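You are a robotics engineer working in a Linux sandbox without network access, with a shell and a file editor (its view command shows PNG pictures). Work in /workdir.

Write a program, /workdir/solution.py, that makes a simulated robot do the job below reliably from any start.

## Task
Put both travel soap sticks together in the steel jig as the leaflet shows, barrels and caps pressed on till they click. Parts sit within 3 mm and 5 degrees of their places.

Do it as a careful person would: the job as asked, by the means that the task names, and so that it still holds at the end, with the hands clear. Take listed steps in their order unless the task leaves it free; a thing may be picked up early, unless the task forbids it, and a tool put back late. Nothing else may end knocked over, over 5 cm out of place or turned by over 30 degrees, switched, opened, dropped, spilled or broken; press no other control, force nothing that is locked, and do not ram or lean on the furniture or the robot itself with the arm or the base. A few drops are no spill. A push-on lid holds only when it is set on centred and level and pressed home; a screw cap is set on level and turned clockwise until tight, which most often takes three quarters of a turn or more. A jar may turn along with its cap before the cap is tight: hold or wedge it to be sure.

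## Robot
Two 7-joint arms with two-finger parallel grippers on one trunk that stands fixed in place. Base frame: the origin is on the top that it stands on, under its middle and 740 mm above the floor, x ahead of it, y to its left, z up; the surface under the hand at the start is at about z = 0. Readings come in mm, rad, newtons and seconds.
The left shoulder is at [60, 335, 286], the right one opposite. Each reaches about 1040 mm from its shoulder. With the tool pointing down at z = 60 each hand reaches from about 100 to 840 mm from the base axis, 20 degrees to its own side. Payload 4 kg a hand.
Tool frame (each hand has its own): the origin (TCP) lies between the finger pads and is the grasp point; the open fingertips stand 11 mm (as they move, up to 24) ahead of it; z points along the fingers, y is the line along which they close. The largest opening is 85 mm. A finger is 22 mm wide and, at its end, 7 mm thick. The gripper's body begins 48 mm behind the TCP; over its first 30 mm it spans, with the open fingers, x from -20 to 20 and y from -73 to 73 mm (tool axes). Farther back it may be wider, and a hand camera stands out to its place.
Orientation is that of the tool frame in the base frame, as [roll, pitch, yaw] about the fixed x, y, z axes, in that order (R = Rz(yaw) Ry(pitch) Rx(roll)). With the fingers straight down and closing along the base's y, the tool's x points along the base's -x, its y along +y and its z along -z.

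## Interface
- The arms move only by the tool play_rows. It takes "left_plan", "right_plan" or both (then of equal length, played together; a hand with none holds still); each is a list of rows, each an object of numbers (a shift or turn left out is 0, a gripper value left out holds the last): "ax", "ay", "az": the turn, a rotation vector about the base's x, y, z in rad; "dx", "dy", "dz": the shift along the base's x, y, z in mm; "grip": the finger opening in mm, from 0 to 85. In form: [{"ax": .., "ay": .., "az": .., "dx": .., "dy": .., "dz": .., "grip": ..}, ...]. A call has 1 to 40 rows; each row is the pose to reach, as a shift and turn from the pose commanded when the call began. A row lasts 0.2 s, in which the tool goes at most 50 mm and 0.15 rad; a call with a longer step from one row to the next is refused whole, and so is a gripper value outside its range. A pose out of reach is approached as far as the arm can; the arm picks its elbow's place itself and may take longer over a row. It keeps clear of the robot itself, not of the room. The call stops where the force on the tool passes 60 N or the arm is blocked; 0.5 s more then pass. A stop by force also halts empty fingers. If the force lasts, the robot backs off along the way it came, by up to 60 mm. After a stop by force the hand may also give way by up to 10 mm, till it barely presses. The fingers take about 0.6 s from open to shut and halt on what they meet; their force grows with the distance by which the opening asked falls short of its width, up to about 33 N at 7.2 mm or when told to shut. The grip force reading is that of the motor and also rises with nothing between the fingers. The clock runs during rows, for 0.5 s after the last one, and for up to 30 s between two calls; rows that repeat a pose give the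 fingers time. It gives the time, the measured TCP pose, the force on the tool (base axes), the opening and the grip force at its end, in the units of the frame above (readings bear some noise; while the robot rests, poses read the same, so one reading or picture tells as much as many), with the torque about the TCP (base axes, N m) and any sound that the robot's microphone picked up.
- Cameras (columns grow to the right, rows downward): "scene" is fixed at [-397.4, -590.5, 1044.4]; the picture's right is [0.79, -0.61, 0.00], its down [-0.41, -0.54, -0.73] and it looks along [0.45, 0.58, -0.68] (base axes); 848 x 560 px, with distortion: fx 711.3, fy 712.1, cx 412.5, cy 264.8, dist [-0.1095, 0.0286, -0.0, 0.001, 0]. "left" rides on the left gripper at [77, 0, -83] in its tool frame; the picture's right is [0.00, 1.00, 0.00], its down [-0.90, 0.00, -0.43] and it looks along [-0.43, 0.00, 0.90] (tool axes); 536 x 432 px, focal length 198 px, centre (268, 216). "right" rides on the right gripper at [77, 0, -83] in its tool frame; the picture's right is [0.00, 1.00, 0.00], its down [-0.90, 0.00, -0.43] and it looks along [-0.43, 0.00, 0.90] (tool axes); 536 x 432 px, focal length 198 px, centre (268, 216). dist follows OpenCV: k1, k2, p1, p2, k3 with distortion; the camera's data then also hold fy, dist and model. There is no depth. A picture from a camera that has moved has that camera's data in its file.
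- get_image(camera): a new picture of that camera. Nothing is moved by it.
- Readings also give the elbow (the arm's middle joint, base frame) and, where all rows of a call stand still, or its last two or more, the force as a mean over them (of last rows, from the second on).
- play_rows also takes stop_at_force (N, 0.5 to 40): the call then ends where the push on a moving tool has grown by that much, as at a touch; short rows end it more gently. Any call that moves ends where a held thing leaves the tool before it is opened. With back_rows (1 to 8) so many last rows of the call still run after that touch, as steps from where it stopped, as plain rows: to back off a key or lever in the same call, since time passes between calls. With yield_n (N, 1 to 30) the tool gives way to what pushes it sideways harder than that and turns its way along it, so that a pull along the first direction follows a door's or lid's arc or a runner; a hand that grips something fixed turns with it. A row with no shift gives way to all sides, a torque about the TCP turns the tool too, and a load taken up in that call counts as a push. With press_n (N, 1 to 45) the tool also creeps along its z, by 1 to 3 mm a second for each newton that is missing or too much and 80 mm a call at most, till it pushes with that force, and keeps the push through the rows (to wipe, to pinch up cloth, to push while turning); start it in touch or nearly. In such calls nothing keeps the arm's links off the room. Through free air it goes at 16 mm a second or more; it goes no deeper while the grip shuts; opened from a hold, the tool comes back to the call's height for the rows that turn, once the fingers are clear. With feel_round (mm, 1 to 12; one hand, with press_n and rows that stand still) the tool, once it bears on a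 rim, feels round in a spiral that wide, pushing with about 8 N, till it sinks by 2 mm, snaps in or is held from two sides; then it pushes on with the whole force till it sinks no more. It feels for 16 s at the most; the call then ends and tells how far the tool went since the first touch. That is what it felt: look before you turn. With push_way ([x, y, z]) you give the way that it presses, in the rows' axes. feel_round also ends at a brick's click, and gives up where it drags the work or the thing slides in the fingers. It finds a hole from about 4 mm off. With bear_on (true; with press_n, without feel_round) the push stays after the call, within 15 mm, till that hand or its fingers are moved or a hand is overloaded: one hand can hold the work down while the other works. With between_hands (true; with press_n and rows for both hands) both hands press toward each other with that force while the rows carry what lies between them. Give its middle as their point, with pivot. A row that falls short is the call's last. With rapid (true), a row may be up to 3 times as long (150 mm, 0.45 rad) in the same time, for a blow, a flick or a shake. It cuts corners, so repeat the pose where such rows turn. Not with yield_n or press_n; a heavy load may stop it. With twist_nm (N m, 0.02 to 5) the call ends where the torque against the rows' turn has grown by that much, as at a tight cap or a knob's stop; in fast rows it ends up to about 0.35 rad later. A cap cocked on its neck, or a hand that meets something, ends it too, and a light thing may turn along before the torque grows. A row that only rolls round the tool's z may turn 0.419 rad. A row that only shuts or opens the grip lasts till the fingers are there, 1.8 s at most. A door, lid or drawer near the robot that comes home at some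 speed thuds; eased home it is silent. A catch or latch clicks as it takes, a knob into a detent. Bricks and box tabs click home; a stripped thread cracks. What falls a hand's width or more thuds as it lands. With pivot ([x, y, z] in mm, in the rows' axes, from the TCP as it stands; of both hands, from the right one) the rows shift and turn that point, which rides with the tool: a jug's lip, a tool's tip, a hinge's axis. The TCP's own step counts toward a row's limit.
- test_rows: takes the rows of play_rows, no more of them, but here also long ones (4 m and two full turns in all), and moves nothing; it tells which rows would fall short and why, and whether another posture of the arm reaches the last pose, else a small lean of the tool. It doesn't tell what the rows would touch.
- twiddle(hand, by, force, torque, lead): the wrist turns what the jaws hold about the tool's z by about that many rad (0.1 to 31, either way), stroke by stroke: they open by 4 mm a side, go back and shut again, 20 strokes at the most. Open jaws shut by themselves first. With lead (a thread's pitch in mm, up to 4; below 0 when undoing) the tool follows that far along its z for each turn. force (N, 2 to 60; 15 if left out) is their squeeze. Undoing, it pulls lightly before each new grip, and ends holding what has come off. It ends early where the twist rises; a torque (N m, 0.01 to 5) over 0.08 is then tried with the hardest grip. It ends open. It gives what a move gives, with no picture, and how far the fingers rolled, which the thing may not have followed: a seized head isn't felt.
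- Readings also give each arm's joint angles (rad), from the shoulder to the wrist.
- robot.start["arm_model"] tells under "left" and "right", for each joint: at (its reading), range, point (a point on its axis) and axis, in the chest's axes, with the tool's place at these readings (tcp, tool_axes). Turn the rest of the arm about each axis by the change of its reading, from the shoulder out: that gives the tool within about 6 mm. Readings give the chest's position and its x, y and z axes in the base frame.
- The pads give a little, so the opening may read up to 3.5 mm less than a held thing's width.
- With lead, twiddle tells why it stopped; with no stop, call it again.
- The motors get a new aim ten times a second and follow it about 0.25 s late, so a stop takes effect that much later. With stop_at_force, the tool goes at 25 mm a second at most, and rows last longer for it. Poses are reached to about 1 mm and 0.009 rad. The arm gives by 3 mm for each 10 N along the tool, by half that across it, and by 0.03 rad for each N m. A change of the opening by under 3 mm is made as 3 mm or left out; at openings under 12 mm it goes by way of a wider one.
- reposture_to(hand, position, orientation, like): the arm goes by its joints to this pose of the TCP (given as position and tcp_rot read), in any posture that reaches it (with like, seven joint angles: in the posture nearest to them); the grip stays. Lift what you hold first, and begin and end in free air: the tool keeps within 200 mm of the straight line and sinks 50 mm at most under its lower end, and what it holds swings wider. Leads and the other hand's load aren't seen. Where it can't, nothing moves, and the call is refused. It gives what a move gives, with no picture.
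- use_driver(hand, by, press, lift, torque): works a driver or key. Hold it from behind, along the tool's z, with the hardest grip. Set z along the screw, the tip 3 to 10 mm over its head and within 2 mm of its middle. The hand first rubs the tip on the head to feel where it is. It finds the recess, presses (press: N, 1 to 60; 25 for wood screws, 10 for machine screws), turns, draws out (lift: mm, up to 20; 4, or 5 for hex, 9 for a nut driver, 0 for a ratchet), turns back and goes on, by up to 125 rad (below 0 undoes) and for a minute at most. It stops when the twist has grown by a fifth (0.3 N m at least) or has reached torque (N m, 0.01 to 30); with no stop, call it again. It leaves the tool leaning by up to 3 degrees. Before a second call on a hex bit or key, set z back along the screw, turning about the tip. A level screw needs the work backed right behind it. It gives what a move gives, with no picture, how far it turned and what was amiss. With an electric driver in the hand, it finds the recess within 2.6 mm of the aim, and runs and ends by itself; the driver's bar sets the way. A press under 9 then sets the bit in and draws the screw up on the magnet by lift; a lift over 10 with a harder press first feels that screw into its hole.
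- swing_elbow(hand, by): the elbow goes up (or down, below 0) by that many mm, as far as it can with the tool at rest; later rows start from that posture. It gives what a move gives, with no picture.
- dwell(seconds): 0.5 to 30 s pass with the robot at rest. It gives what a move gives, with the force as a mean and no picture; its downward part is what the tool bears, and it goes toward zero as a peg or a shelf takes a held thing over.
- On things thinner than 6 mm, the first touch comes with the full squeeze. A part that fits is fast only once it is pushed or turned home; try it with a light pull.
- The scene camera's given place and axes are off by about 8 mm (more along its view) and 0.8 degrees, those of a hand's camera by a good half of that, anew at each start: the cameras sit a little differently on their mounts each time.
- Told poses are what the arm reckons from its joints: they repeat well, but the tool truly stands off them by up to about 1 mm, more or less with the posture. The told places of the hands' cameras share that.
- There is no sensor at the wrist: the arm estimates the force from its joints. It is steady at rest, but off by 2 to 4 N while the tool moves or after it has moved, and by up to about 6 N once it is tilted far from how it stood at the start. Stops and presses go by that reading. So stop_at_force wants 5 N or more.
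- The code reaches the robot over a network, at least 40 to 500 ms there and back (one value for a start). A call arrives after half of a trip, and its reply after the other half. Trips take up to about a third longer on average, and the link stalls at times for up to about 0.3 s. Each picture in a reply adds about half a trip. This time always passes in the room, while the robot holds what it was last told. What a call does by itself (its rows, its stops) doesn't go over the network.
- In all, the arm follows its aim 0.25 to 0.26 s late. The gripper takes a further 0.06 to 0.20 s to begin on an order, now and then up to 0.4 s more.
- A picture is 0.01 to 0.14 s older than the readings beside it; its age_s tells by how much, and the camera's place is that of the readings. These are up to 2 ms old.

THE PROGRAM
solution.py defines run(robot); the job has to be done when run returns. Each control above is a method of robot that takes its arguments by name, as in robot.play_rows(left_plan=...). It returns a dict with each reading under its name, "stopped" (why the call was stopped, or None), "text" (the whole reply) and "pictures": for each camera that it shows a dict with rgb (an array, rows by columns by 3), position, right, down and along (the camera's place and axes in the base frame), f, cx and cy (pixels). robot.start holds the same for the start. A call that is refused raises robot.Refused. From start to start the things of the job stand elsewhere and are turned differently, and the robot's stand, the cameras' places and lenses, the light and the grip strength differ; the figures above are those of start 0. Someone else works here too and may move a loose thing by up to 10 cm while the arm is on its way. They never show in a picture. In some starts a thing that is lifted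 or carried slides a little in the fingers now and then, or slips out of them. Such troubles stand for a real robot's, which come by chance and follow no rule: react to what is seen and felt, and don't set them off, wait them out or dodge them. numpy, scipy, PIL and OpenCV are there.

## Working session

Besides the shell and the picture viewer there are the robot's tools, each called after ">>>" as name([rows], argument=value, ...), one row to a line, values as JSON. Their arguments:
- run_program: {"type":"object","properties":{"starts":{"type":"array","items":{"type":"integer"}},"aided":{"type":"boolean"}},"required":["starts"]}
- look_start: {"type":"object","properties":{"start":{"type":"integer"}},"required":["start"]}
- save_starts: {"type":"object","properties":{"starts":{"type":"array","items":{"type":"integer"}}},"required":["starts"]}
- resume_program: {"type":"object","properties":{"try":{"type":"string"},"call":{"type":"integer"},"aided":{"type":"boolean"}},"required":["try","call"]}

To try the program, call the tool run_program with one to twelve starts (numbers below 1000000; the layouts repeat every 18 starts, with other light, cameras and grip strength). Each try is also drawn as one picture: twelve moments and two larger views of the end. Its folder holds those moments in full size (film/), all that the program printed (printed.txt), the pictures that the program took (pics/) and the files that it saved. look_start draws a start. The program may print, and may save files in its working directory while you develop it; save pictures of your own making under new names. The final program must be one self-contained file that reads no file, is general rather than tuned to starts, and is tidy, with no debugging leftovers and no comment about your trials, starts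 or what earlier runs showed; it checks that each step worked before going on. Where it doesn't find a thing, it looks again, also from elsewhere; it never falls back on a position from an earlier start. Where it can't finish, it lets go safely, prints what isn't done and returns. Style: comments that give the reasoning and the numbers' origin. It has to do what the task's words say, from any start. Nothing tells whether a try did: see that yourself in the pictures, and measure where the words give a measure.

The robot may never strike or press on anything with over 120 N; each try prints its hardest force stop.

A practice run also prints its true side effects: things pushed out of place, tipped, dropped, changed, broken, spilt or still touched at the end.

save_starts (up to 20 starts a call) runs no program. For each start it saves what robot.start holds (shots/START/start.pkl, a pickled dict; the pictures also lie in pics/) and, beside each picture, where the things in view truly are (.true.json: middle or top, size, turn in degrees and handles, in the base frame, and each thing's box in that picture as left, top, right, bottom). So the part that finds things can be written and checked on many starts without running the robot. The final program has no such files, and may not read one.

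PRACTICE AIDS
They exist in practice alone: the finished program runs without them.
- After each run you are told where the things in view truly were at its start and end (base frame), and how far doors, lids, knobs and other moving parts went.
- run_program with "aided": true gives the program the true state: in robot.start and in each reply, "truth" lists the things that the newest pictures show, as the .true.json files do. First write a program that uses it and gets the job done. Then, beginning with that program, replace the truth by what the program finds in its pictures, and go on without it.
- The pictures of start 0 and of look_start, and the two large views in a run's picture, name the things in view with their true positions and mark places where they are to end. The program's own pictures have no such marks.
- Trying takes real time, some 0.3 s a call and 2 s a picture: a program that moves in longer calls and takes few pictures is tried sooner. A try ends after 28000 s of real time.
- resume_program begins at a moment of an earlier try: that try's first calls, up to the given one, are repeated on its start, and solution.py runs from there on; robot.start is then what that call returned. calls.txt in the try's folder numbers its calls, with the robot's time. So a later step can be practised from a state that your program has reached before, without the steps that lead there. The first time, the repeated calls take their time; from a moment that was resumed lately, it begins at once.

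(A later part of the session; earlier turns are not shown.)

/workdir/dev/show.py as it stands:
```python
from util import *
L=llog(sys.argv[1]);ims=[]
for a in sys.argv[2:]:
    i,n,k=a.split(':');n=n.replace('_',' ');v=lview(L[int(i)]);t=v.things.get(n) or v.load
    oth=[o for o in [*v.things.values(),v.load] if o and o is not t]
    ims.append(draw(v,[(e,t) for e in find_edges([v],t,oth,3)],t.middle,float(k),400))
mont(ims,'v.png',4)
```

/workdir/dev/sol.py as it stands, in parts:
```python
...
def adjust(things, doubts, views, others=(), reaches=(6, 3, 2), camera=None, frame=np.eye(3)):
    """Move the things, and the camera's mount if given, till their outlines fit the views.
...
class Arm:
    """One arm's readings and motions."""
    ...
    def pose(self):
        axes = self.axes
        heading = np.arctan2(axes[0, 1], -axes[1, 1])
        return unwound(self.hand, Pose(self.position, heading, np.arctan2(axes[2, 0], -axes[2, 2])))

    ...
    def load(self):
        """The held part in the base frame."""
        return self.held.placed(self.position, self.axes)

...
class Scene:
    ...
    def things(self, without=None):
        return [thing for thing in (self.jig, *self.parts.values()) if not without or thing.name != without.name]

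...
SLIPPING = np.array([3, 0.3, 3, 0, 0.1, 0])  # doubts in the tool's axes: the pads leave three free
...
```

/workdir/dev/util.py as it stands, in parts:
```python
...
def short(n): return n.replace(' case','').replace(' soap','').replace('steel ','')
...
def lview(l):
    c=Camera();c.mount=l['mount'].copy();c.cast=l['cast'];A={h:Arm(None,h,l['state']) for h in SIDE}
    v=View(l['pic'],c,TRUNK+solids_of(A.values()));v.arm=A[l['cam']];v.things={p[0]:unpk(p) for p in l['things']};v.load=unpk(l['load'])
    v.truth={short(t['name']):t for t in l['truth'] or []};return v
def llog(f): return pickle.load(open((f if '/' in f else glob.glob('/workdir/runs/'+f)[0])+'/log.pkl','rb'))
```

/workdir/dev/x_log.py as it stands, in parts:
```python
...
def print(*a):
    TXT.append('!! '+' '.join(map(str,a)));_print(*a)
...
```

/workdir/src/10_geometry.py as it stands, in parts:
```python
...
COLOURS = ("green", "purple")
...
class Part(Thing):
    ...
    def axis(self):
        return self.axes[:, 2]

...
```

```bash
cd /workdir; grep -v test_rows runs/014_start5/notes.txt | cut -c1-150 | head -75; for s in 1 2 3 4 5 16; do grep -c test_rows runs/014_start$s/notes.txt; done
```

```text
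[42/9]MOVE green foot right tilt -10 pick -45 place 0 goal [102.1 102.5  14. ] [0. 0. 1.]
[45/10]  measure green foot d[ 0.4 -1.4  0. ] lean 0.0 seen 1.00 err[ 0.2 -0.  -0.3] tilt 0
!! Looking again: the green foot is no longer where it was.
[91/21]MOVE green foot right tilt -135 pick 135 place 210 goal [169.9 244.2  17.3] [0.9 0.5 0. ]
[95/22]  measure green foot d[-1.9  3.2  0. ] lean 180.0 seen 0.70 err[ 1.7 -0.2 -0.3] tilt 0
[97/23]  measure green foot d[-0.4  0.   0. ] lean 180.0 seen 0.56 err[ 1.3 -0.2 -0.3] tilt 0
[98/23]  width 34.6
[99/24]  measure green foot d[0.8 1.2 0. ] lean 180.0 seen 0.56 err[ 1.   0.  -0.3] tilt 0
[104/25]  held green foot d[ 8.1  4.3 -1.2] lean 91.8 seen 0.92 err[ 7.9  4.9 -1. ] tilt 90
[106/25]  aligned [-0.3  0.   0.2]
[111/26]  measure green foot d[-0.4 -0.3  0. ] lean 90.0 seen 0.87 err[5.8 3.3 0.3] tilt 90
[117/26]MOVE green foot left tilt 45 pick 28 place 60 goal [180. 250.   0.] [0. 0. 1.]
[120/27]  measure green foot d[ 0.  -1.2  0. ] lean 90.0 seen 0.99 err[5.6 2.6 0.3] tilt 90
[122/28]  measure green foot d[-0.4 -1.4  0. ] lean 90.0 seen 1.00 err[4.9 1.5 0.3] tilt 90
[123/28]  width 34.6
[124/29]  measure green foot d[-2.6 -3.1  0. ] lean 90.0 seen 0.90 err[ 2.1 -0.2 -0.7] tilt 91
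[129/30]  held green foot d[ 0.1 -0.2  2.9] lean 6.7 seen 0.98 err[ 2.1 -1.3  4.9] tilt 179
[131/30]  aligned [-0.3 -0.7  0.1]
[135/31]  measure green foot d[-0.5  2.8  0. ] lean 0.0 seen 1.00 err[ 2.5  1.8 -0.3] tilt 180
[140/31]MOVE green foot right tilt 0 pick 15 place 45 goal [102.1 102.6  14. ] [0. 0. 1.]
[143/32]  measure green foot d[-6.  -1.7  0. ] lean 0.0 seen 0.96 err[-3.6  0.  -0.3] tilt 180
[145/33]  measure green foot d[-3.2 -0.1  0. ] lean 0.0 seen 0.49 err[-6.8 -0.1 -0.3] tilt 180
[146/33]  width 34.6
[147/34]  measure green foot d[ 0.  -0.7  0. ] lean 0.0 seen 0.46 err[-6.7 -1.8 -0.3] tilt 180
[151/35]  held green foot d[3.5 4.1 6.2] lean 3.3 seen 0.96 err[-0.6 -0.3  5.7] tilt 180
[151/35]  jig jig d[-0.4 -1.   0. ] lean 0.0 seen 1.00 err[-0.2 -0.4  3. ] tilt 0
[153/35]  aligned [-0.3  0.4  0. ]
[154/35]  felt [0.7 0.1 0. ] [-0.1 -0.   6.2]
[156/36]  held green foot d[0.8 0.6 0.8] lean 0.2 seen 0.94 err[-0.3  0.3  6.9] tilt 178
[156/36]  jig jig d[0.1 0.1 0. ] lean 0.0 seen 1.00 err[-0.1 -0.3  3. ] tilt 0
[158/36]  aligned [ 0.3 -0.2 -0.2]
[159/36]  felt [ 0.  -0.4 -0.6] [ 0.6 -0.3  6. ]
[161/37]  held green foot d[0.8 0.8 1. ] lean 0.2 seen 0.98 err[0.2 0.1 6.9] tilt 179
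[161/37]  jig jig d[ 0.2 -0.   0. ] lean 0.0 seen 1.00 err[ 0.1 -0.3  3. ] tilt 0
[163/37]  aligned [-0.2  0.4 -0.3]
[164/37]  felt [ 0.6 -0.4 -0.2] [0.2 0.5 5.8]
[166/38]  held green foot d[0.7 0.7 0.9] lean 0.4 seen 0.98 err[0.3 0.4 7.1] tilt 179
[166/38]  jig jig d[-0.1  0.1  0. ] lean 0.0 seen 0.99 err[ 0.  -0.2  3. ] tilt 0
[168/38]  aligned [ 0.4 -0.1 -0.3]
[169/38]  felt [0.1 0.  1.4] [ 0.1 -0.1  5.7]
[171/39]  held green foot d[0.6 0.5 0.9] lean 0.4 seen 0.96 err[0.3 0.2 7. ] tilt 179
[171/39]  jig jig d[-0.1 -0.3  0. ] lean 0.0 seen 1.00 err[-0.  -0.5  3. ] tilt 0
[173/39]  aligned [ 0.1  0.1 -0.2]
[174/39]  felt [ 0.9 -0.3  0.4] [0.5 0.4 5.8]
[176/40]  held green foot d[0.6 0.3 1.2] lean 0.2 seen 0.96 err[0.4 0.3 7. ] tilt 179
[176/40]  jig jig d[-0.1 -0.1  0. ] lean 0.0 seen 1.00 err[-0.1 -0.6  3. ] tilt 0
[178/40]  aligned [0.6 0.8 0. ]
[179/40]  felt [ 0.3 -0.8  2.5] [0.2 0.  5.8]
[181/41]  held green foot d[0.8 1.  1.8] lean 0.8 seen 0.95 err[0.6 0.6 7.9] tilt 180
[181/41]  jig jig d[0.  0.3 0. ] lean 0.0 seen 1.00 err[-0.1 -0.3  3. ] tilt 0
[183/41]  aligned [ 0.3 -0.   0.4]
[184/41]  felt [ 0.1 -0.8  1. ] [ 0.3 -0.3  7.7]
[186/42]  held green foot d[-0.1 -0.2 -0.6] lean 0.2 seen 0.96 err[ 0.2 -0.1  7.4] tilt 179
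[186/42]  jig jig d[ 0.1 -0.2  0. ] lean 0.0 seen 1.00 err[-0.  -0.5  3. ] tilt 0
[187/42]  aligned [-0.1  0.1 -0.4]
[188/42]  felt [-0.3  1.   1.4] [-0.1  0.5  7.6]
[190/43]  held green foot d[-0.1 -0.  -0.1] lean 0.2 seen 0.95 err[0.4 0.5 7.9] tilt 179
[190/43]  jig jig d[-0.1  0.1  0. ] lean 0.0 seen 1.00 err[-0.1 -0.4  3. ] tilt 0
[191/43]  aligned [0.  0.1 0. ]
[192/43]  felt [0.9 0.7 0.9] [-0.1  0.6  7.8]
[194/44]  held green foot d[-0.1 -0.3 -0.6] lean 0.3 seen 0.94 err[0.1 0.5 7.2] tilt 179
[194/44]  jig jig d[ 0.1 -0.1  0. ] lean 0.0 seen 1.00 err[-0.  -0.4  3. ] tilt 0
[195/44]  aligned [0.  0.  0.1]
[196/44]  felt [ 1.6 -1.1  1.4] [ 0.4 -0.1  7.8]
!! Looking again: the green foot does not go home.
[202/45]  held green foot d[-0.6 -0.5 -0.9] lean 0.6 seen 0.97 err[ 0.2 -0.2  6.9] tilt 179
[203/45]  aligned [-0.   0.2  1.8]
[207/46]  measure green foot d[-1.8 -2.2  0. ] lean 0.0 seen 0.80 err[-1.8 -1.2 -0.3] tilt 180
[269/62]MOVE green foot right tilt -135 pick 105 place 210 goal [169.9 244.2  17.3] [0.9 0.5 0. ]
[273/63]  measure green foot d[ 0.6 -0.4  0. ] lean 180.0 seen 1.00 err[ 0.5  0.9 -0.3] tilt 180
[275/64]  measure green foot d[ 0.1 -0.6  0. ] lean 180.0 seen 1.00 err[ 0.6  0.2 -0.3] tilt 180
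[276/64]  width 34.9
[277/65]  measure green foot d[0.4 0.2 0. ] lean 180.0 seen 0.92 err[ 1.   0.4 -0.3] tilt 180
[284/66]  held green foot d[ 2.   1.  -0.3] lean 92.3 seen 0.96 err[ 1.2  1.2 -0.5] tilt 90
[286/66]  aligned [ 0.1 -0.6  0.2]
0
0
0
0
1
0
```

View /workdir/runs/014_start5/film.png

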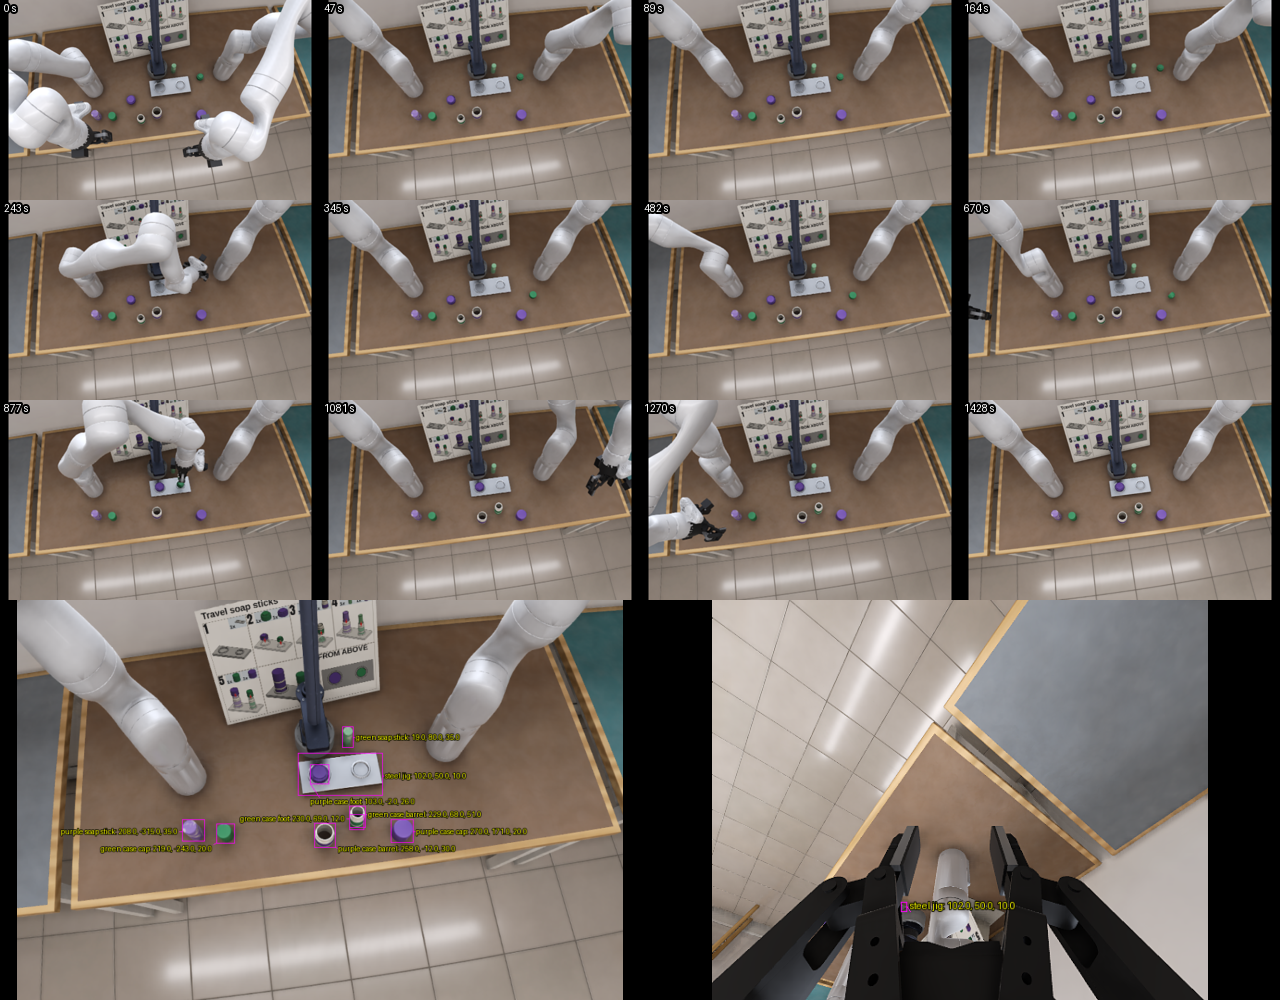

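```bash
cd /workdir && grep -v test_rows runs/014_start5/notes.txt | cut -c1-150 | sed -n '76,150p' | grep -v "jig jig"
```

```text
[291/67]  measure green foot d[ 1.5 -6.4  0. ] lean 90.0 seen 0.96 err[ 0.1  0.3 -0.7] tilt 90
[297/67]MOVE green foot left tilt 45 pick 34 place 75 goal [180. 250.   0.] [0. 0. 1.]
[300/68]  measure green foot d[-0.5 -0.6  0. ] lean 90.0 seen 0.99 err[-0.1 -0.9 -0.7] tilt 90
[302/69]  measure green foot d[-3.5 -1.3  0. ] lean 90.0 seen 0.90 err[-3.2 -2.8 -0.7] tilt 90
[303/69]  width 35.2
[304/70]  measure green foot d[-1.1 -1.6  0. ] lean 90.0 seen 0.82 err[-4.3 -3.5 -0.7] tilt 90
[309/71]  held green foot d[ 0.3 -0.5  2.3] lean 7.3 seen 0.72 err[ 1.9  0.2 -3.9] tilt 3
[310/71]  aligned [-0.   0.2  0.6]
[315/72]  measure green foot d[ 1.4 -1.2  0. ] lean 0.0 seen 0.97 err[ 1.4 -0.2 -0.3] tilt 0
[320/72]MOVE green foot right tilt 0 pick -30 place 15 goal [102.  102.9  14. ] [0. 0. 1.]
[323/73]  measure green foot d[-2.   0.9  0. ] lean 0.0 seen 1.00 err[-0.6  0.7 -0.3] tilt 0
[325/74]  measure green foot d[-0.5 -0.   0. ] lean 0.0 seen 1.00 err[-1.1  0.6 -0.3] tilt 0
[326/74]  width 34.9
[327/75]  measure green foot d[0.1 0.4 0. ] lean 0.0 seen 0.90 err[-1.   1.  -0.3] tilt 0
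[331/76]  held green foot d[ 0.3  0.  -0.2] lean 2.7 seen 0.77 err[-1.5 -0.4 -0.3] tilt 0
[333/76]  aligned [-0.4 -0.2  0.1]
[335/76]  felt [-0.2  1.4  0.8] [-0.2  0.4 -0.1]
[338/77]  measure green foot d[1.  0.8 0. ] lean 0.0 seen 1.00 err[-0.   0.8 -0.3] tilt 0
[345/77]MOVE purple foot left tilt -10 pick -120 place -0 goal [101.9  -2.   14. ] [0. 0. 1.]
[348/78]  measure purple foot d[ 1.6 -0.3  0. ] lean 0.0 seen 1.00 err[ 1.7  0.3 -0.3] tilt 0
[350/79]  measure purple foot d[-0. -0.  0.] lean 0.0 seen 1.00 err[ 1.6  0.3 -0.3] tilt 0
[351/79]  width 44.8
[352/80]  measure purple foot d[ 0.9 -0.4  0. ] lean 0.0 seen 0.94 err[ 1.6  0.9 -0.3] tilt 0
[356/81]  held purple foot d[ 1.1 -0.8  0.7] lean 2.4 seen 0.74 err[ 0.7 -0.8  0.5] tilt 0
[357/81]  aligned [0.1 0.1 0.5]
[359/81]  felt [-1.1 -0.6  2.3] [-0.3  0.   0.3]
[362/82]  measure purple foot d[ 1.  -0.8  0. ] lean 0.0 seen 1.00 err[ 0.4 -0.6 -0.3] tilt 0
[369/82]MOVE green barrel right tilt 0 pick 75 place 75 goal [103.3 103.   31. ] [0. 0. 1.]
[372/83]  measure green barrel d[-0.  -0.5  0. ] lean 0.0 seen 1.00 err[0.1 0.2 0. ] tilt 0
[374/84]  measure green barrel d[ 0.2 -0.6  0. ] lean 0.0 seen 0.98 err[ 0.4 -0.4  0. ] tilt 0
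[375/84]  width 34.9
[376/85]  measure green barrel d[-0.1 -0.1  0. ] lean 0.0 seen 0.87 err[ 0.2 -0.6  0. ] tilt 0
[380/86]  held green barrel d[0.6 2.6 5.5] lean 1.4 seen 0.93 err[1.5 3.4 5.7] tilt 0
[380/86]  base green foot d[-0.3 -0.   0. ] lean 0.0 seen 1.00 err[-0.5  0.7 -0.4] tilt 0
[382/86]  aligned [-0.3 -0.2  0.3]
[383/86]  felt [ 0.2 -0.2  0.5] [-0.2  0.4  9.7]
[385/87]  held green barrel d[ 0.1  0.3 -0.8] lean 1.7 seen 0.91 err[0.7 2.3 4.8] tilt 3
[385/87]  base green foot d[-0.7 -0.7  0. ] lean 0.0 seen 0.33 err[  0.9   0.9 -50.4] tilt 0
[387/87]  aligned [0.2 0.2 1.2]
[388/87]  felt [1.4 2.6 2.2] [ 0.1 -0.1  8.9]
[390/88]  held green barrel d[-0.   0.4 -0.5] lean 1.2 seen 0.90 err[1.1 3.  4.9] tilt 3
[390/88]  base green foot d[-0.3 -2.   0. ] lean 0.0 seen 0.22 err[  0.3  -0.2 -49.4] tilt 8
[392/88]  aligned [ 0.1  0.1 -0.2]
[393/88]  felt [-0.5  2.4  1.5] [0.2 2.5 8.8]
[395/89]  held green barrel d[ 0.   0.4 -0.8] lean 1.4 seen 0.93 err[0.7 2.9 5.2] tilt 3
[395/89]  base green foot d[0.7 2.  0. ] lean 0.0 seen 1.00 err[ 0.1 -0.1 -0.4] tilt 0
[397/89]  aligned [ 0.   0.1 -0.2]
[398/89]  felt [ 0.7 -0.4 -0.7] [0.4 0.7 9. ]
[400/90]  held green barrel d[0.5 1.1 0.1] lean 3.3 seen 0.96 err[1.  2.3 5.1] tilt 5
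[400/90]  base green foot d[-0.7  0.2  0. ] lean 0.0 seen 1.00 err[ 0.4  0.1 -0.4] tilt 0
[402/90]  aligned [-0.   0.1 -0.2]
[403/90]  felt [ 2.3 -0.7  1.9] [-0.2 -0.   8.4]
[405/91]  held green barrel d[ 0.3  0.7 -0.2] lean 2.4 seen 0.96 err[0.8 2.3 5.2] tilt 4
[405/91]  base green foot d[-0.7  0.4  0. ] lean 0.0 seen 0.20 err[ -0.3   0.5 -50.4] tilt 1
[407/91]  aligned [0.5 0.4 0.2]
[408/91]  felt [2.  1.6 1.9] [0.1 0.8 8.7]
[410/92]  held green barrel d[0.3 0.8 0.5] lean 2.0 seen 0.96 err[1.2 3.5 5.8] tilt 4
[410/92]  base green foot d[ 0.7 -0.6  0. ] lean 0.0 seen 1.00 err[ 0.4 -0.  -0.4] tilt 0
[411/92]  aligned [ 0.2  0.  -0.3]
[412/92]  felt [0.2 0.8 0.9] [0.5 0.7 8.2]
[414/93]  held green barrel d[ 0.2  0.5 -0.2] lean 2.2 seen 0.91 err[0.6 2.4 4.8] tilt 4
[414/93]  base green foot d[1.1 0.  0. ] lean 0.0 seen 0.00 err[  0.6  -0.1 -50.4] tilt 0
[416/93]  aligned [-0.2  0.3  0.5]
[417/93]  felt [1.9 1.4 2.6] [0.4 1.  8.4]
[419/94]  held green barrel d[0.1 0.9 0.3] lean 2.2 seen 0.97 err[0.8 2.6 5.3] tilt 4
```

```bash
cd /workdir && cat > dev/held.py <<'EOF'
from util import *
ims=[]
for f in sys.argv[1:]:
    L=llog(f);last=None
    for i,l in enumerate(L):
        if l['load'] is None: last=None;continue
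        if last: continue
        last=1
        v=lview(l);T=v.truth.get(v.load.name)
        if not T or T.get('tilt',0)>30: continue
        (ld,),(se,)=adjust([v.load],[SLIPPING],[v],list(v.things.values()),(10,6,3,2),frame=v.arm.axes)
        _,(s0,)=adjust([v.load],[SLIPPING*0],[v],list(v.things.values()),(2,),frame=v.arm.axes)
        e0=(v.load.middle-T['centre'])@v.arm.axes;e1=(ld.middle-T['centre'])@v.arm.axes
        print(f[5:],i,'%-14s'%ld.name,e0.round(1),'%.2f'%s0,e1.round(1),'%.2f'%se,'lean %.1f'%np.degrees(np.arccos(ld.axis[2])),T.get('tilt'),'<<<' if np.linalg.norm(ld.origin-v.load.origin)>2 else '')
EOF
export OMP_NUM_THREADS=1 OPENBLAS_NUM_THREADS=1; python3 dev/held.py runs/014*; python3 dev/show.py 014_start5 85:green_barrel:4 86:green_barrel:4 87:green_barrel:4 76:green_foot:4
```

```text
014_start1 13 green foot     [-1.   0.8 -0.3] 0.61 [-2.3  0.7  2.5] 0.86 lean 1.8 0 <<<
014_start1 48 purple foot    [-1.2  0.5  0.2] 0.83 [-1.2  0.7  0.2] 0.92 lean 2.1 0 
014_start1 53 green barrel   [-2.3 -1.   1.3] 0.30 [-0.6  0.5 -1.9] 0.96 lean 2.0 0 <<<
014_start1 58 purple barrel  [-0.7  0.1 -0.1] 0.86 [ 1.7  0.3 -4.3] 0.89 lean 2.5 0 <<<
014_start1 64 green stick    [-0.7 -0.  -0.3] 0.91 [-2.1 -0.1  1.6] 0.91 lean 0.2 1 <<<
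014_start1 69 purple stick   [-0.9  0.8  0.2] 0.80 [-1.6  1.4  1.6] 0.87 lean 1.3 0 
014_start1 74 green cap      [-0.8 -0.5 -0.3] 0.87 [ 0.2 -0.  -1.3] 0.87 lean 3.7 0 
014_start1 79 purple cap     [0.1 0.  0.1] 0.53 [ 1.1  0.9 -1.7] 0.85 lean 2.6 0 
014_start16 13 green foot     [0.4 0.1 0.3] 0.75 [-1.   0.2  2.5] 0.79 lean 2.6 0 <<<
014_start16 18 purple foot    [-0.6 -0.1 -0.4] 0.94 [-0.6 -0.3 -0. ] 0.96 lean 0.4 0 
014_start16 23 green barrel   [-0.5  1.4  0.3] 0.98 [-0.4  1.1  0.4] 1.00 lean 1.2 0 
014_start16 28 purple barrel  [-0.7  0.5  0.6] 0.84 [ 0.4  0.4 -3. ] 0.94 lean 1.6 0 <<<
014_start16 33 green stick    [-1.8  0.5  1.2] 0.99 [-1.5  0.4  1.4] 0.99 lean 1.5 0 
014_start16 38 green stick    [-0.9  0.8 -1.3] 0.44 [-0.9  1.6  0.7] 0.93 lean 0.3 1 <<<
014_start16 43 purple stick   [-0.8  1.1 -0.2] 0.79 [-1.3  1.1 -0.3] 0.80 lean 0.8 1 
014_start16 48 green cap      [-1.1 -0.5  0.2] 0.28 [-2.6  0.9  1.9] 0.96 lean 0.2 0 <<<
014_start16 53 purple cap     [-0.8  0.6  0.1] 0.95 [-0.1  0.7 -0.5] 0.90 lean 2.2 0 
014_start2 13 green foot     [-1.2  0.4  0. ] 0.95 [-2.1  0.5  0.8] 1.00 lean 1.5 0 
014_start2 18 purple foot    [-2.4  0.9 -0.1] 0.98 [-1.9  0.9 -0.4] 0.95 lean 2.0 1 
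014_start2 23 green barrel   [-1.8  0.4  0.4] 0.92 [-1.1  0.   0.1] 1.00 lean 0.4 0 
014_start2 28 purple barrel  [-1.2  0.5 -0.3] 0.96 [-0.7  0.5 -2.2] 0.95 lean 1.5 1 
014_start2 33 green stick    [-1.8 -0.1  0.9] 0.84 [-1.8  0.2  1.2] 0.81 lean 0.7 0 
014_start2 38 purple stick   [-2.4  0.8  0.5] 0.42 [-0.3  0.5 -1.3] 0.56 lean 0.5 1 <<<
014_start2 53 purple stick   [-0.6  2.1  1. ] 0.30 [-0.2  1.2 -0.3] 0.53 lean 3.7 3 <<<
014_start2 58 green cap      [-1.4  0.1  0.1] 0.92 [-1.   0.3 -0.8] 0.90 lean 1.5 0 
014_start2 63 purple cap     [-0.7  1.1 -0.2] 0.93 [-0.1  1.2 -0.4] 0.93 lean 1.1 1 
014_start3 13 green foot     [-0.9 -1.4 -0.5] 0.90 [-2.7 -1.   2.2] 1.00 lean 1.9 0 <<<
014_start3 49 green foot     [-3.2  0.5  2.9] 0.23 [-0.2  1.3  4.4] 0.87 lean 0.9 0 <<<
014_start3 54 green foot     [-1.5  0.5 -0.4] 0.81 [-0.7  0.5 -1.9] 1.00 lean 1.6 1 
014_start3 62 purple foot    [-1.7  0.7 -0.2] 0.81 [ 0.4  0.7 -2.4] 0.91 lean 1.1 0 <<<
014_start3 67 green barrel   [-2.   0.5  0.4] 0.48 [-0.3  0.3 -1. ] 1.00 lean 0.3 0 <<<
014_start3 72 purple barrel  [-1.4 -0.6  0.3] 0.93 [ 0.2 -0.8 -2.7] 0.98 lean 2.2 0 <<<
014_start3 77 green stick    [-1.1 -0.   0.6] 0.96 [-0.6 -0.2 -0.3] 0.95 lean 0.8 0 
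014_start3 82 purple stick   [ 0.8  0.7 -1.6] 0.75 [ 1.2  0.8 -1.3] 0.77 lean 0.9 0 
014_start3 87 green cap      [-0.2 -0.6  0.2] 0.97 [ 0.  -0.4  0. ] 0.98 lean 2.0 0 
014_start3 92 purple cap     [-2.4  0.7  0.1] 0.83 [-1.6  1.  -0.9] 0.88 lean 3.5 0 
014_start4 13 green foot     [-1.4  1.1  0.8] 0.93 [-1.6  1.   1.1] 0.93 lean 3.1 0 
014_start4 18 purple foot    [-0.4  1.1 -0.4] 0.98 [-0.7  1.1  0.2] 0.98 lean 2.2 0 
014_start4 23 green barrel   [-0.2  0.6  0.1] 0.90 [-0.8  0.6  0. ] 0.91 lean 0.8 0 
014_start4 28 purple barrel  [-1.1  1.4 -0.1] 0.94 [-1.   1.2 -1.4] 0.98 lean 1.6 0 
014_start4 33 green stick    [-0.1  0.6  0.8] 0.77 [-1.4  1.   2.2] 0.89 lean 1.3 2 
014_start4 38 purple stick   [-0.3  1.2  0.1] 0.67 [-1.   0.7  1.6] 0.72 lean 1.0 0 
014_start4 43 green cap      [-0.4  1.   0.6] 0.79 [ 0.5  1.3 -0.1] 0.84 lean 2.2 0 
014_start4 48 purple cap     [-0.2  1.2 -0.3] 0.92 [ 1.8  1.5 -2.1] 0.89 lean 4.5 1 
014_start5 71 green foot     [-3.9  1.4  4.9] 0.55 [-2.3  1.7  3.2] 0.72 lean 7.3 3 <<<
014_start5 76 green foot     [-1.3 -0.1  0. ] 0.76 [-1.5 -0.   0.3] 0.77 lean 2.7 0 
014_start5 81 purple foot    [ 0.1 -0.   0.1] 0.45 [ 0.6  0.8 -0.6] 0.74 lean 2.4 0 
014_start5 86 green barrel   [ 0.1  0.7 -0.2] 0.89 [ 3.7  0.6 -5.7] 0.93 lean 1.4 0 <<<
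```

View /workdir/v.png

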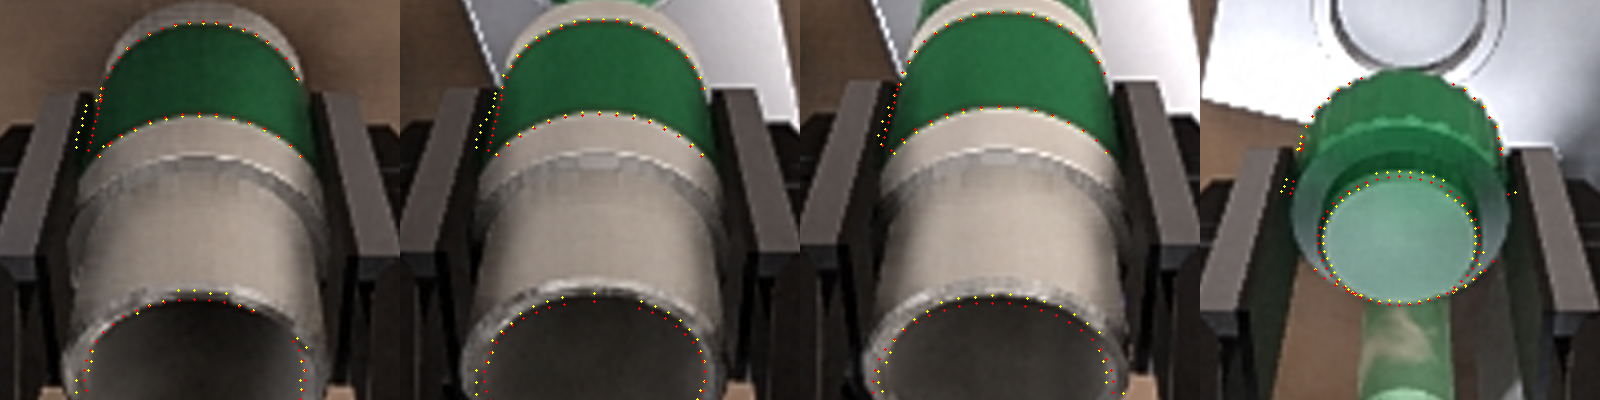

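```bash
cd /workdir && cat > dev/slides.py <<'EOF'
from util import *
for f in sys.argv[1:]:
    L=llog(f);out=[]
    for i,l in enumerate(L):
        if l.get('load') is None: continue
        n=l['load'][0];r=[]
        for k in (L[i-1],l):
            a=Arm(None,k['cam'],k['state']);T={short(t['name']):t for t in k['truth']}.get(n)
            if T: r.append(((np.array(T['centre'])-a.position)@a.axes,T.get('tilt'),T.get('yaw')))
        if len(r)==2 and L[i-1].get('load') is None:
            d=r[1][0]-r[0][0];out.append('%d%s%s%s%s'%(i,n[0]+n.split()[1][0],d.round(1),' t%s'%r[1][1] if r[1][1] else '','<<<' if np.abs(d).max()>1.5 else ''))
    print(f[5:],' '.join(out).replace('  ',' '))
EOF
python3 dev/slides.py runs/011* runs/012* runs/014*; grep -v test_rows runs/014_start3/notes.txt | cut -c1-150 | head -40;  grep -v test_rows runs/014_start1/notes.txt | cut -c1-150 | sed -n 10,24p; grep -v test_rows runs/014_start2/notes.txt | cut -c1-150 | grep -B12 -A12 '!!'
```

```text
011_start2 12gf[-0.3 -0.1 -0.3] 17gf[0. 0.2 0.4] t1 22pf[-0.3 -0.1 0.8] t1 27pf[-0.5 -0.4 0.4] 40gb[ 0.3 -0.1 -0.3] 46pb[-1.  0.6 -0.2]
012_start0 12gf[0.5 0.4 0.4] 16pf[0.2 0.3 0.8] 20gb[-0.4 -0.3 0.2] t1 24pb[-1.1 -0.1 0.3] 28gs[-0.  0.8 0.7] 32ps[-0.1 -0.1 0.2] 36gc[-0.4 -0.8 0.2] 40pc[0.1 0.6 0.3]
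012_start1 12gf[ 0.6 -0.4 1. ] 16pf[0.1 0.7 0.6] t1 20gb[-0.9 0.3 0.2] 34pb[ 0.5 -0.4 -0.7] 38gs[-0.1 -0.1 0.5] t1
012_start16 12gf[-0.4 -1. -0. ] 27pf[ 0.2 -1.1 0.8] 31gb[-0.8 -0.4 -0.3]
012_start2 12gf[-0.4 0.  0.6] 16pf[-0.4 -0.4 0.8] t1 31gb[ 0.2 -0.3 -0. ] 35pb[-0.4 0.9 -0.9] t1
014_start1 13gf[-0.4 -0.8 0.6] 48pf[ 0.8 -0.2 0.1] 53gb[-0.3 0.6 -0.3] 58pb[0.3 0.2 0.1] 64gs[0.3 0.8 0.3] t1 69ps[-0.1 0.5 -0.2] 74gc[0.3 1. 0.3] 79pc[-0.3 0.1 -0.1]
014_start16 13gf[-1.1 -0.5 0.2] 18pf[0.1 0.2 0.7] 23gb[-0.1 0.4 -0.2] 28pb[ 0.3 -0.4 -0.6] 33gs[ 0.2 0.2 -0.5] 38gs[ 0.1 -0.9 1.4] t1 43ps[ 0.1 -1.  0.2] t1 48gc[ 0.6 0.4 -0. ] 53pc[-0.6 -0.1 -0.1]
014_start2 13gf[-0.  0.  0.3] 18pf[0.1 0.3 0.4] t1 23gb[ 0.2 0.7 -0.4] 28pb[-0.  0.4 0.3] t1 33gs[-0.3 0.2 0.3] 38ps[ 0.2 0.6 -0.5] t1 53ps[-0.2 -0.1 -0.8] t3 58gc[-0.6 0.4 -0.1] 63pc[-0.4 0.2 0.2] t1
014_start3 13gf[-0.4 -0.4 0.7] 28gf[0.5 0. 0.5] t91 49gf[ 0.5 -0.2 -0.2] 54gf[-0.  0.8 0.7] t1 62pf[ 0.9 -0.4 0.5] 67gb[ 0.5 0.5 -0.4] 72pb[ 0.2 0.1 -0.3] 77gs[ 0.2 0.4 -0.6] 82ps[ 0.5 -0.3 1.1] 87gc[ 0.2 0.4 -0.2] 92pc[ 0.1 -0.1 -0.1]
014_start4 13gf[-0.4 0. -0.1] 18pf[ 0.6 -0.5 0.8] 23gb[ 0.7 0.4 -0.2] 28pb[-0.1 -0.2 0.3] 33gs[ 0.1 -0.3 -0.8] t2 38ps[ 0.4 -0.4 -0.1] 43gc[-0.3 0.2 -0.6] 48pc[-0.2 -0.1 0.3] t1
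014_start5 25gf[-0.3 0.2 0.1] t90 30gf[ 0.3 -1.1 0.7] t179 35gf[-0.3 -0.1 -0.1] t180 66gf[-0.4 0.5 1. ] t90 71gf[ 0.5 -0.9 -0.5] t3 76gf[-0. -0.3 0.3] 81pf[-1.5 -0.9 0.5]<<< 86gb[-0.5 -0.3 0.2]
[42/9]MOVE green foot left tilt 10 pick -75 place -75 goal [291.  -14.6  14. ] [0. 0. 1.]
[45/10]  measure green foot d[0.5 3.2 0. ] lean 0.0 seen 0.96 err[ 0.6  1.6 -0.3] tilt 0
[47/11]  measure green foot d[ 0.2 -0.5  0. ] lean 0.0 seen 0.91 err[ 0.9  1.2 -0.3] tilt 0
[48/11]  width 34.3
[49/12]  measure green foot d[0.5 0.5 0. ] lean 0.0 seen 0.88 err[ 1.4  1.6 -0.3] tilt 0
[53/13]  held green foot d[-0.8  1.6 -3. ] lean 1.9 seen 1.00 err[ 0.4  2.5 -2.7] tilt 0
[53/13]  jig jig d[-0.1  3.1  0. ] lean 0.0 seen 0.96 err[1.2 1.8 3. ] tilt 0
[55/13]  aligned [-0.  -0.3 -0.1]
[57/13]  felt [-0.2  3.1  3.6] [-0.5  0.3  0.2]
[60/14]  measure green foot d[-0.1 -0.2  0. ] lean 0.0 seen 0.00 err[ 0.9  1.3 -0.3] tilt 0
!! Looking again: the green foot is not where it should be.
[104/24]MOVE green foot left tilt 65 pick -92 place 75 goal [210. 150.   0.] [0. 0. 1.]
[107/25]  measure green foot d[-0.7  3.2 -0. ] lean 90.5 seen 0.93 err[-0.2 -0.5 -5.4] tilt 0
[109/26]  measure green foot d[ 1.4 -0.5 -0. ] lean 90.5 seen 0.74 err[ 0.  -0.8 -5.4] tilt 0
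[110/26]  width 34.8
[111/27]  measure green foot d[-0.8 -0.  -0. ] lean 90.5 seen 0.79 err[-0.5 -0.9 -5.4] tilt 0
!! Looking again: the left hand did not get where it should: out of reach.
[118/28]  held green foot d[ 1.4  3.5 -4.5] lean 5.1 seen 0.79 err[ 3.1  8.3 -3.8] tilt 91
[120/28]  aligned [-0.  -0.4 -0.5]
[124/29]  measure green foot d[4.2 0.4 0. ] lean 0.0 seen 0.76 err[ 3.2  9.4 -6.3] tilt 90
[186/45]MOVE green foot left tilt 55 pick -105 place 75 goal [210. 150.   0.] [0. 0. 1.]
[189/46]  measure green foot d[-0.3  3.6  0. ] lean 90.0 seen 1.00 err[ 0.5  3.3 -0.7] tilt 90
[191/47]  measure green foot d[0.3 0.8 0. ] lean 90.0 seen 0.99 err[ 1.1  4.  -0.7] tilt 90
[192/47]  width 34.8
[193/48]  measure green foot d[-0.5  0.8  0. ] lean 90.0 seen 0.85 err[ 0.7  3.7 -0.7] tilt 90
[198/49]  held green foot d[1.6 2.6 1.5] lean 0.9 seen 0.87 err[ 2.2  3.  -2.8] tilt 0
[200/49]  aligned [-0.5 -0.1 -0. ]
[205/50]  measure green foot d[-0.  -0.9  0. ] lean 0.0 seen 0.96 err[ 2.   1.1 -0.3] tilt 0
[210/50]MOVE green foot right tilt 0 pick 105 place 60 goal [290.8 -14.4  14. ] [0. 0. 1.]
[213/51]  measure green foot d[-0.5 -1.2  0. ] lean 0.0 seen 1.00 err[ 1.5 -0.1 -0.3] tilt 0
[215/52]  measure green foot d[ 0.  -1.2  0. ] lean 0.0 seen 0.88 err[ 1.5 -1.3 -0.3] tilt 0
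[216/52]  width 34.3
[217/53]  measure green foot d[0.1 0.2 0. ] lean 0.0 seen 0.95 err[ 1.7 -1.1 -0.3] tilt 0
[221/54]  held green foot d[0.2 0.4 1.6] lean 1.6 seen 1.00 err[ 0.  -0.8  1.9] tilt 1
[221/54]  jig jig d[-0.3  1.1  0. ] lean 0.0 seen 1.00 err[ 0.7 -0.   3. ] tilt 0
[222/54]  aligned [-0.1  0.3 -0. ]
[223/54]  felt [-2.5  1.1 -0.6] [-0.7 -0.5  2.7]
[225/55]  held green foot d[0.3 0.5 1.6] lean 1.5 seen 1.00 err[ 0.5 -0.   1.5] tilt 0
[225/55]  jig jig d[ 0.1 -0.   0. ] lean 0.0 seen 0.99 err[ 0.8 -0.1  3. ] tilt 0
[227/55]  aligned [-0.3  0.5 -0. ]
[61/14]  measure green foot d[ 1.4 -0.1  0. ] lean 0.0 seen 0.93 err[-0.4 -1.3 -0.3] tilt 0
[69/14]MOVE purple foot right tilt 0 pick 60 place 45 goal [116.  175.1  14. ] [0. 0. 1.]
[72/15]  measure purple foot d[-0.2 -0.9  0. ] lean 0.0 seen 0.83 err[-0.5 -1.  -0.3] tilt 0
!! Looking again: the purple foot is no longer where it was.
[118/26]MOVE purple foot right tilt 145 pick 150 place 0 goal [248.3  90.   22.3] [1. 0. 0.]
[122/27]  measure purple foot d[-1.8  3.9  0. ] lean 180.0 seen 0.75 err[-3.3  1.9 -0.3] tilt 0
[124/28]  measure purple foot d[-0.   0.8  0. ] lean 180.0 seen 0.40 err[-3.4  2.7 -0.3] tilt 0
!! Looking again: the purple foot is not where it should be.
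[187/44]MOVE purple foot right tilt 0 pick 15 place 60 goal [117.5 174.9  14. ] [0. 0. 1.]
[190/45]  measure purple foot d[ 0.  -0.4  0. ] lean 0.0 seen 1.00 err[-0.3 -0.7 -0.3] tilt 0
[192/46]  measure purple foot d[-0.4 -0.   0. ] lean 0.0 seen 0.99 err[-0.7 -0.7 -0.3] tilt 0
[193/46]  width 44.5
[194/47]  measure purple foot d[ 0.3 -0.7  0. ] lean 0.0 seen 0.79 err[-0.4 -0.4 -0.3] tilt 0
[198/48]  held purple foot d[-0.1 -0.4  0. ] lean 2.1 seen 0.92 err[-0.  -1.4 -0.2] tilt 0
[198/48]  jig jig d[-0.1  0.2  0. ] lean 0.0 seen 0.92 err[ 0.5 -1.   3. ] tilt 0
[170/34]MOVE purple stick right tilt 0 pick 60 place 60 goal [152.1  14.2  37.3] [0. 0. 1.]
[173/35]  measure purple stick d[0.5 0.3 0. ] lean 0.0 seen 0.88 err[ 0.1 -0.6  0. ] tilt 0
[175/36]  measure purple stick d[-0.4 -1.1  0. ] lean 0.0 seen 0.89 err[-0.2 -1.6  0. ] tilt 0
[176/36]  width 33.6
[177/37]  measure purple stick d[ 0.3 -1.   0. ] lean 0.0 seen 0.67 err[ 0.1 -2.6  0. ] tilt 1
[181/38]  held purple stick d[0.8 2.  1.8] lean 0.5 seen 0.56 err[ 0.3 -0.5  1.3] tilt 1
[181/38]  jig jig d[2.5 0.7 0. ] lean 0.0 seen 0.97 err[ 0.7 -0.7  3. ] tilt 0
[181/38]  base purple foot d[0. 0. 0.] lean 0.0 seen 0.00 err[ 0.9 -0.7 -0.4] tilt 0
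[181/38]  base purple barrel d[-0.7  0.4  0. ] lean 0.0 seen 1.00 err[-0.1 -0.7 -0. ] tilt 0
[182/38]  aligned [-0.1 -0.2 -0.1]
[185/38]  felt [-0.5 -1.1  2.1] [-0.5  0.8  1.3]
[188/39]  measure purple stick d[ 0.2 -0.9  0. ] lean 0.0 seen 0.40 err[ 1.2 -2.6  0.3] tilt 0
!! Looking again: the purple stick is not where it should be.
[232/49]MOVE purple stick right tilt 0 pick 75 place 90 goal [153.4  15.2  37.3] [0. 0. 1.]
[235/50]  measure purple stick d[ 0.4 -0.4  0. ] lean 3.0 seen 0.62 err[ 2.1 -0.6 -0.3] tilt 0
[237/51]  measure purple stick d[-0.9 -0.8  0. ] lean 3.1 seen 0.64 err[ 1.2 -1.4 -0.3] tilt 0
[238/51]  width 33.1
[239/52]  measure purple stick d[ 2.5 -0.9  0. ] lean 3.1 seen 0.84 err[ 1.7 -1.4 -0.3] tilt 1
[243/53]  held purple stick d[-0.9 -1.6  1.4] lean 3.7 seen 0.53 err[ 1.2 -0.2  0.3] tilt 3
[243/53]  jig jig d[ 0.4 -0.7  0. ] lean 0.0 seen 0.99 err[ 0.8 -1.2  3. ] tilt 0
[243/53]  base purple foot d[0. 0. 0.] lean 0.0 seen 0.00 err[ 1.  -1.2  0.6] tilt 0
[243/53]  base purple barrel d[0.7 0.5 0. ] lean 0.0 seen 0.92 err[ 0.5 -1.  -0. ] tilt 0
[245/53]  aligned [ 0.4 -0.   0.1]
[248/53]  felt [-0.2 -0.8  1.1] [0.1 0.3 0.6]
[251/54]  measure purple stick d[-1.5  0.5  0. ] lean 0.0 seen 0.65 err[ 1.1 -0.6  0.3] tilt 0
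```

```bash
cd /workdir && cat > dev/t.py <<'EOF'
from util import *
for f in sorted(glob.glob('runs/01[1-4]*')):
    L=llog(f);prev=None
    for i,k in enumerate(L):
        a=Arm(None,k['cam'],k['state']);cur=None
        for t in k['truth']:
            n=short(t['name']);loc=(np.array(t['centre'])-a.position)@a.axes
            if n.split()[0] in COLOURS and np.linalg.norm(loc)<70 and abs(loc[1])<5 and abs(a.opening-2*Part(*n.split()).radius)<4: cur=(n,loc,t.get('tilt'))
        if cur and prev and cur[0]==prev[0] and np.abs(cur[1]-prev[1]).max()>1.6: print(f,i,cur[0],prev[1],(cur[1]-prev[1]),prev[2],cur[2],'tilt',round(a.pose.tilt,2))
        prev=cur
EOF
python3 dev/t.py; grep -h "left the tool" runs/01*/notes.txt | cut -c1-200; python3 dev/show.py 014_start3 14:green_foot:2 14:green_foot:1; cp v.png /tmp/a.png; python3 dev/show.py 014_start2 37:purple_stick:3 38:purple_stick:3 39:purple_stick:5 54:purple_stick:5; python3 -c "
import cv2,numpy as np
a=cv2.imread('/tmp/a.png');b=cv2.imread('v.png');print(a.shape,b.shape);cv2.imwrite('v.png',np.vstack([np.pad(a,((0,0),(0,b.shape[1]-a.shape[1]),(0,0))),b]))"
```

```text
runs/013_start0 70 green stick [ 0.34  0.27 22.23] [ 4.89 -0.89 12.77] 0 88 tilt 1.14
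runs/014_start3 57 green foot [-0.03  0.24 20.5 ] [ 0.06 -0.28  4.8 ] 0 0 tilt 0.0
  #120 play_rows stopped in row 16 (right hand): the held thing left the tool; the commanded pose is now the measured one []
  #174 play_rows stopped in row 7 (right hand): the held thing left the tool; the commanded pose is now the measured one []
  #313 play_rows stopped in row 25 (left hand): the held thing left the tool; the commanded pose is now the measured one []
(400, 1600, 3) (400, 1600, 3)
```

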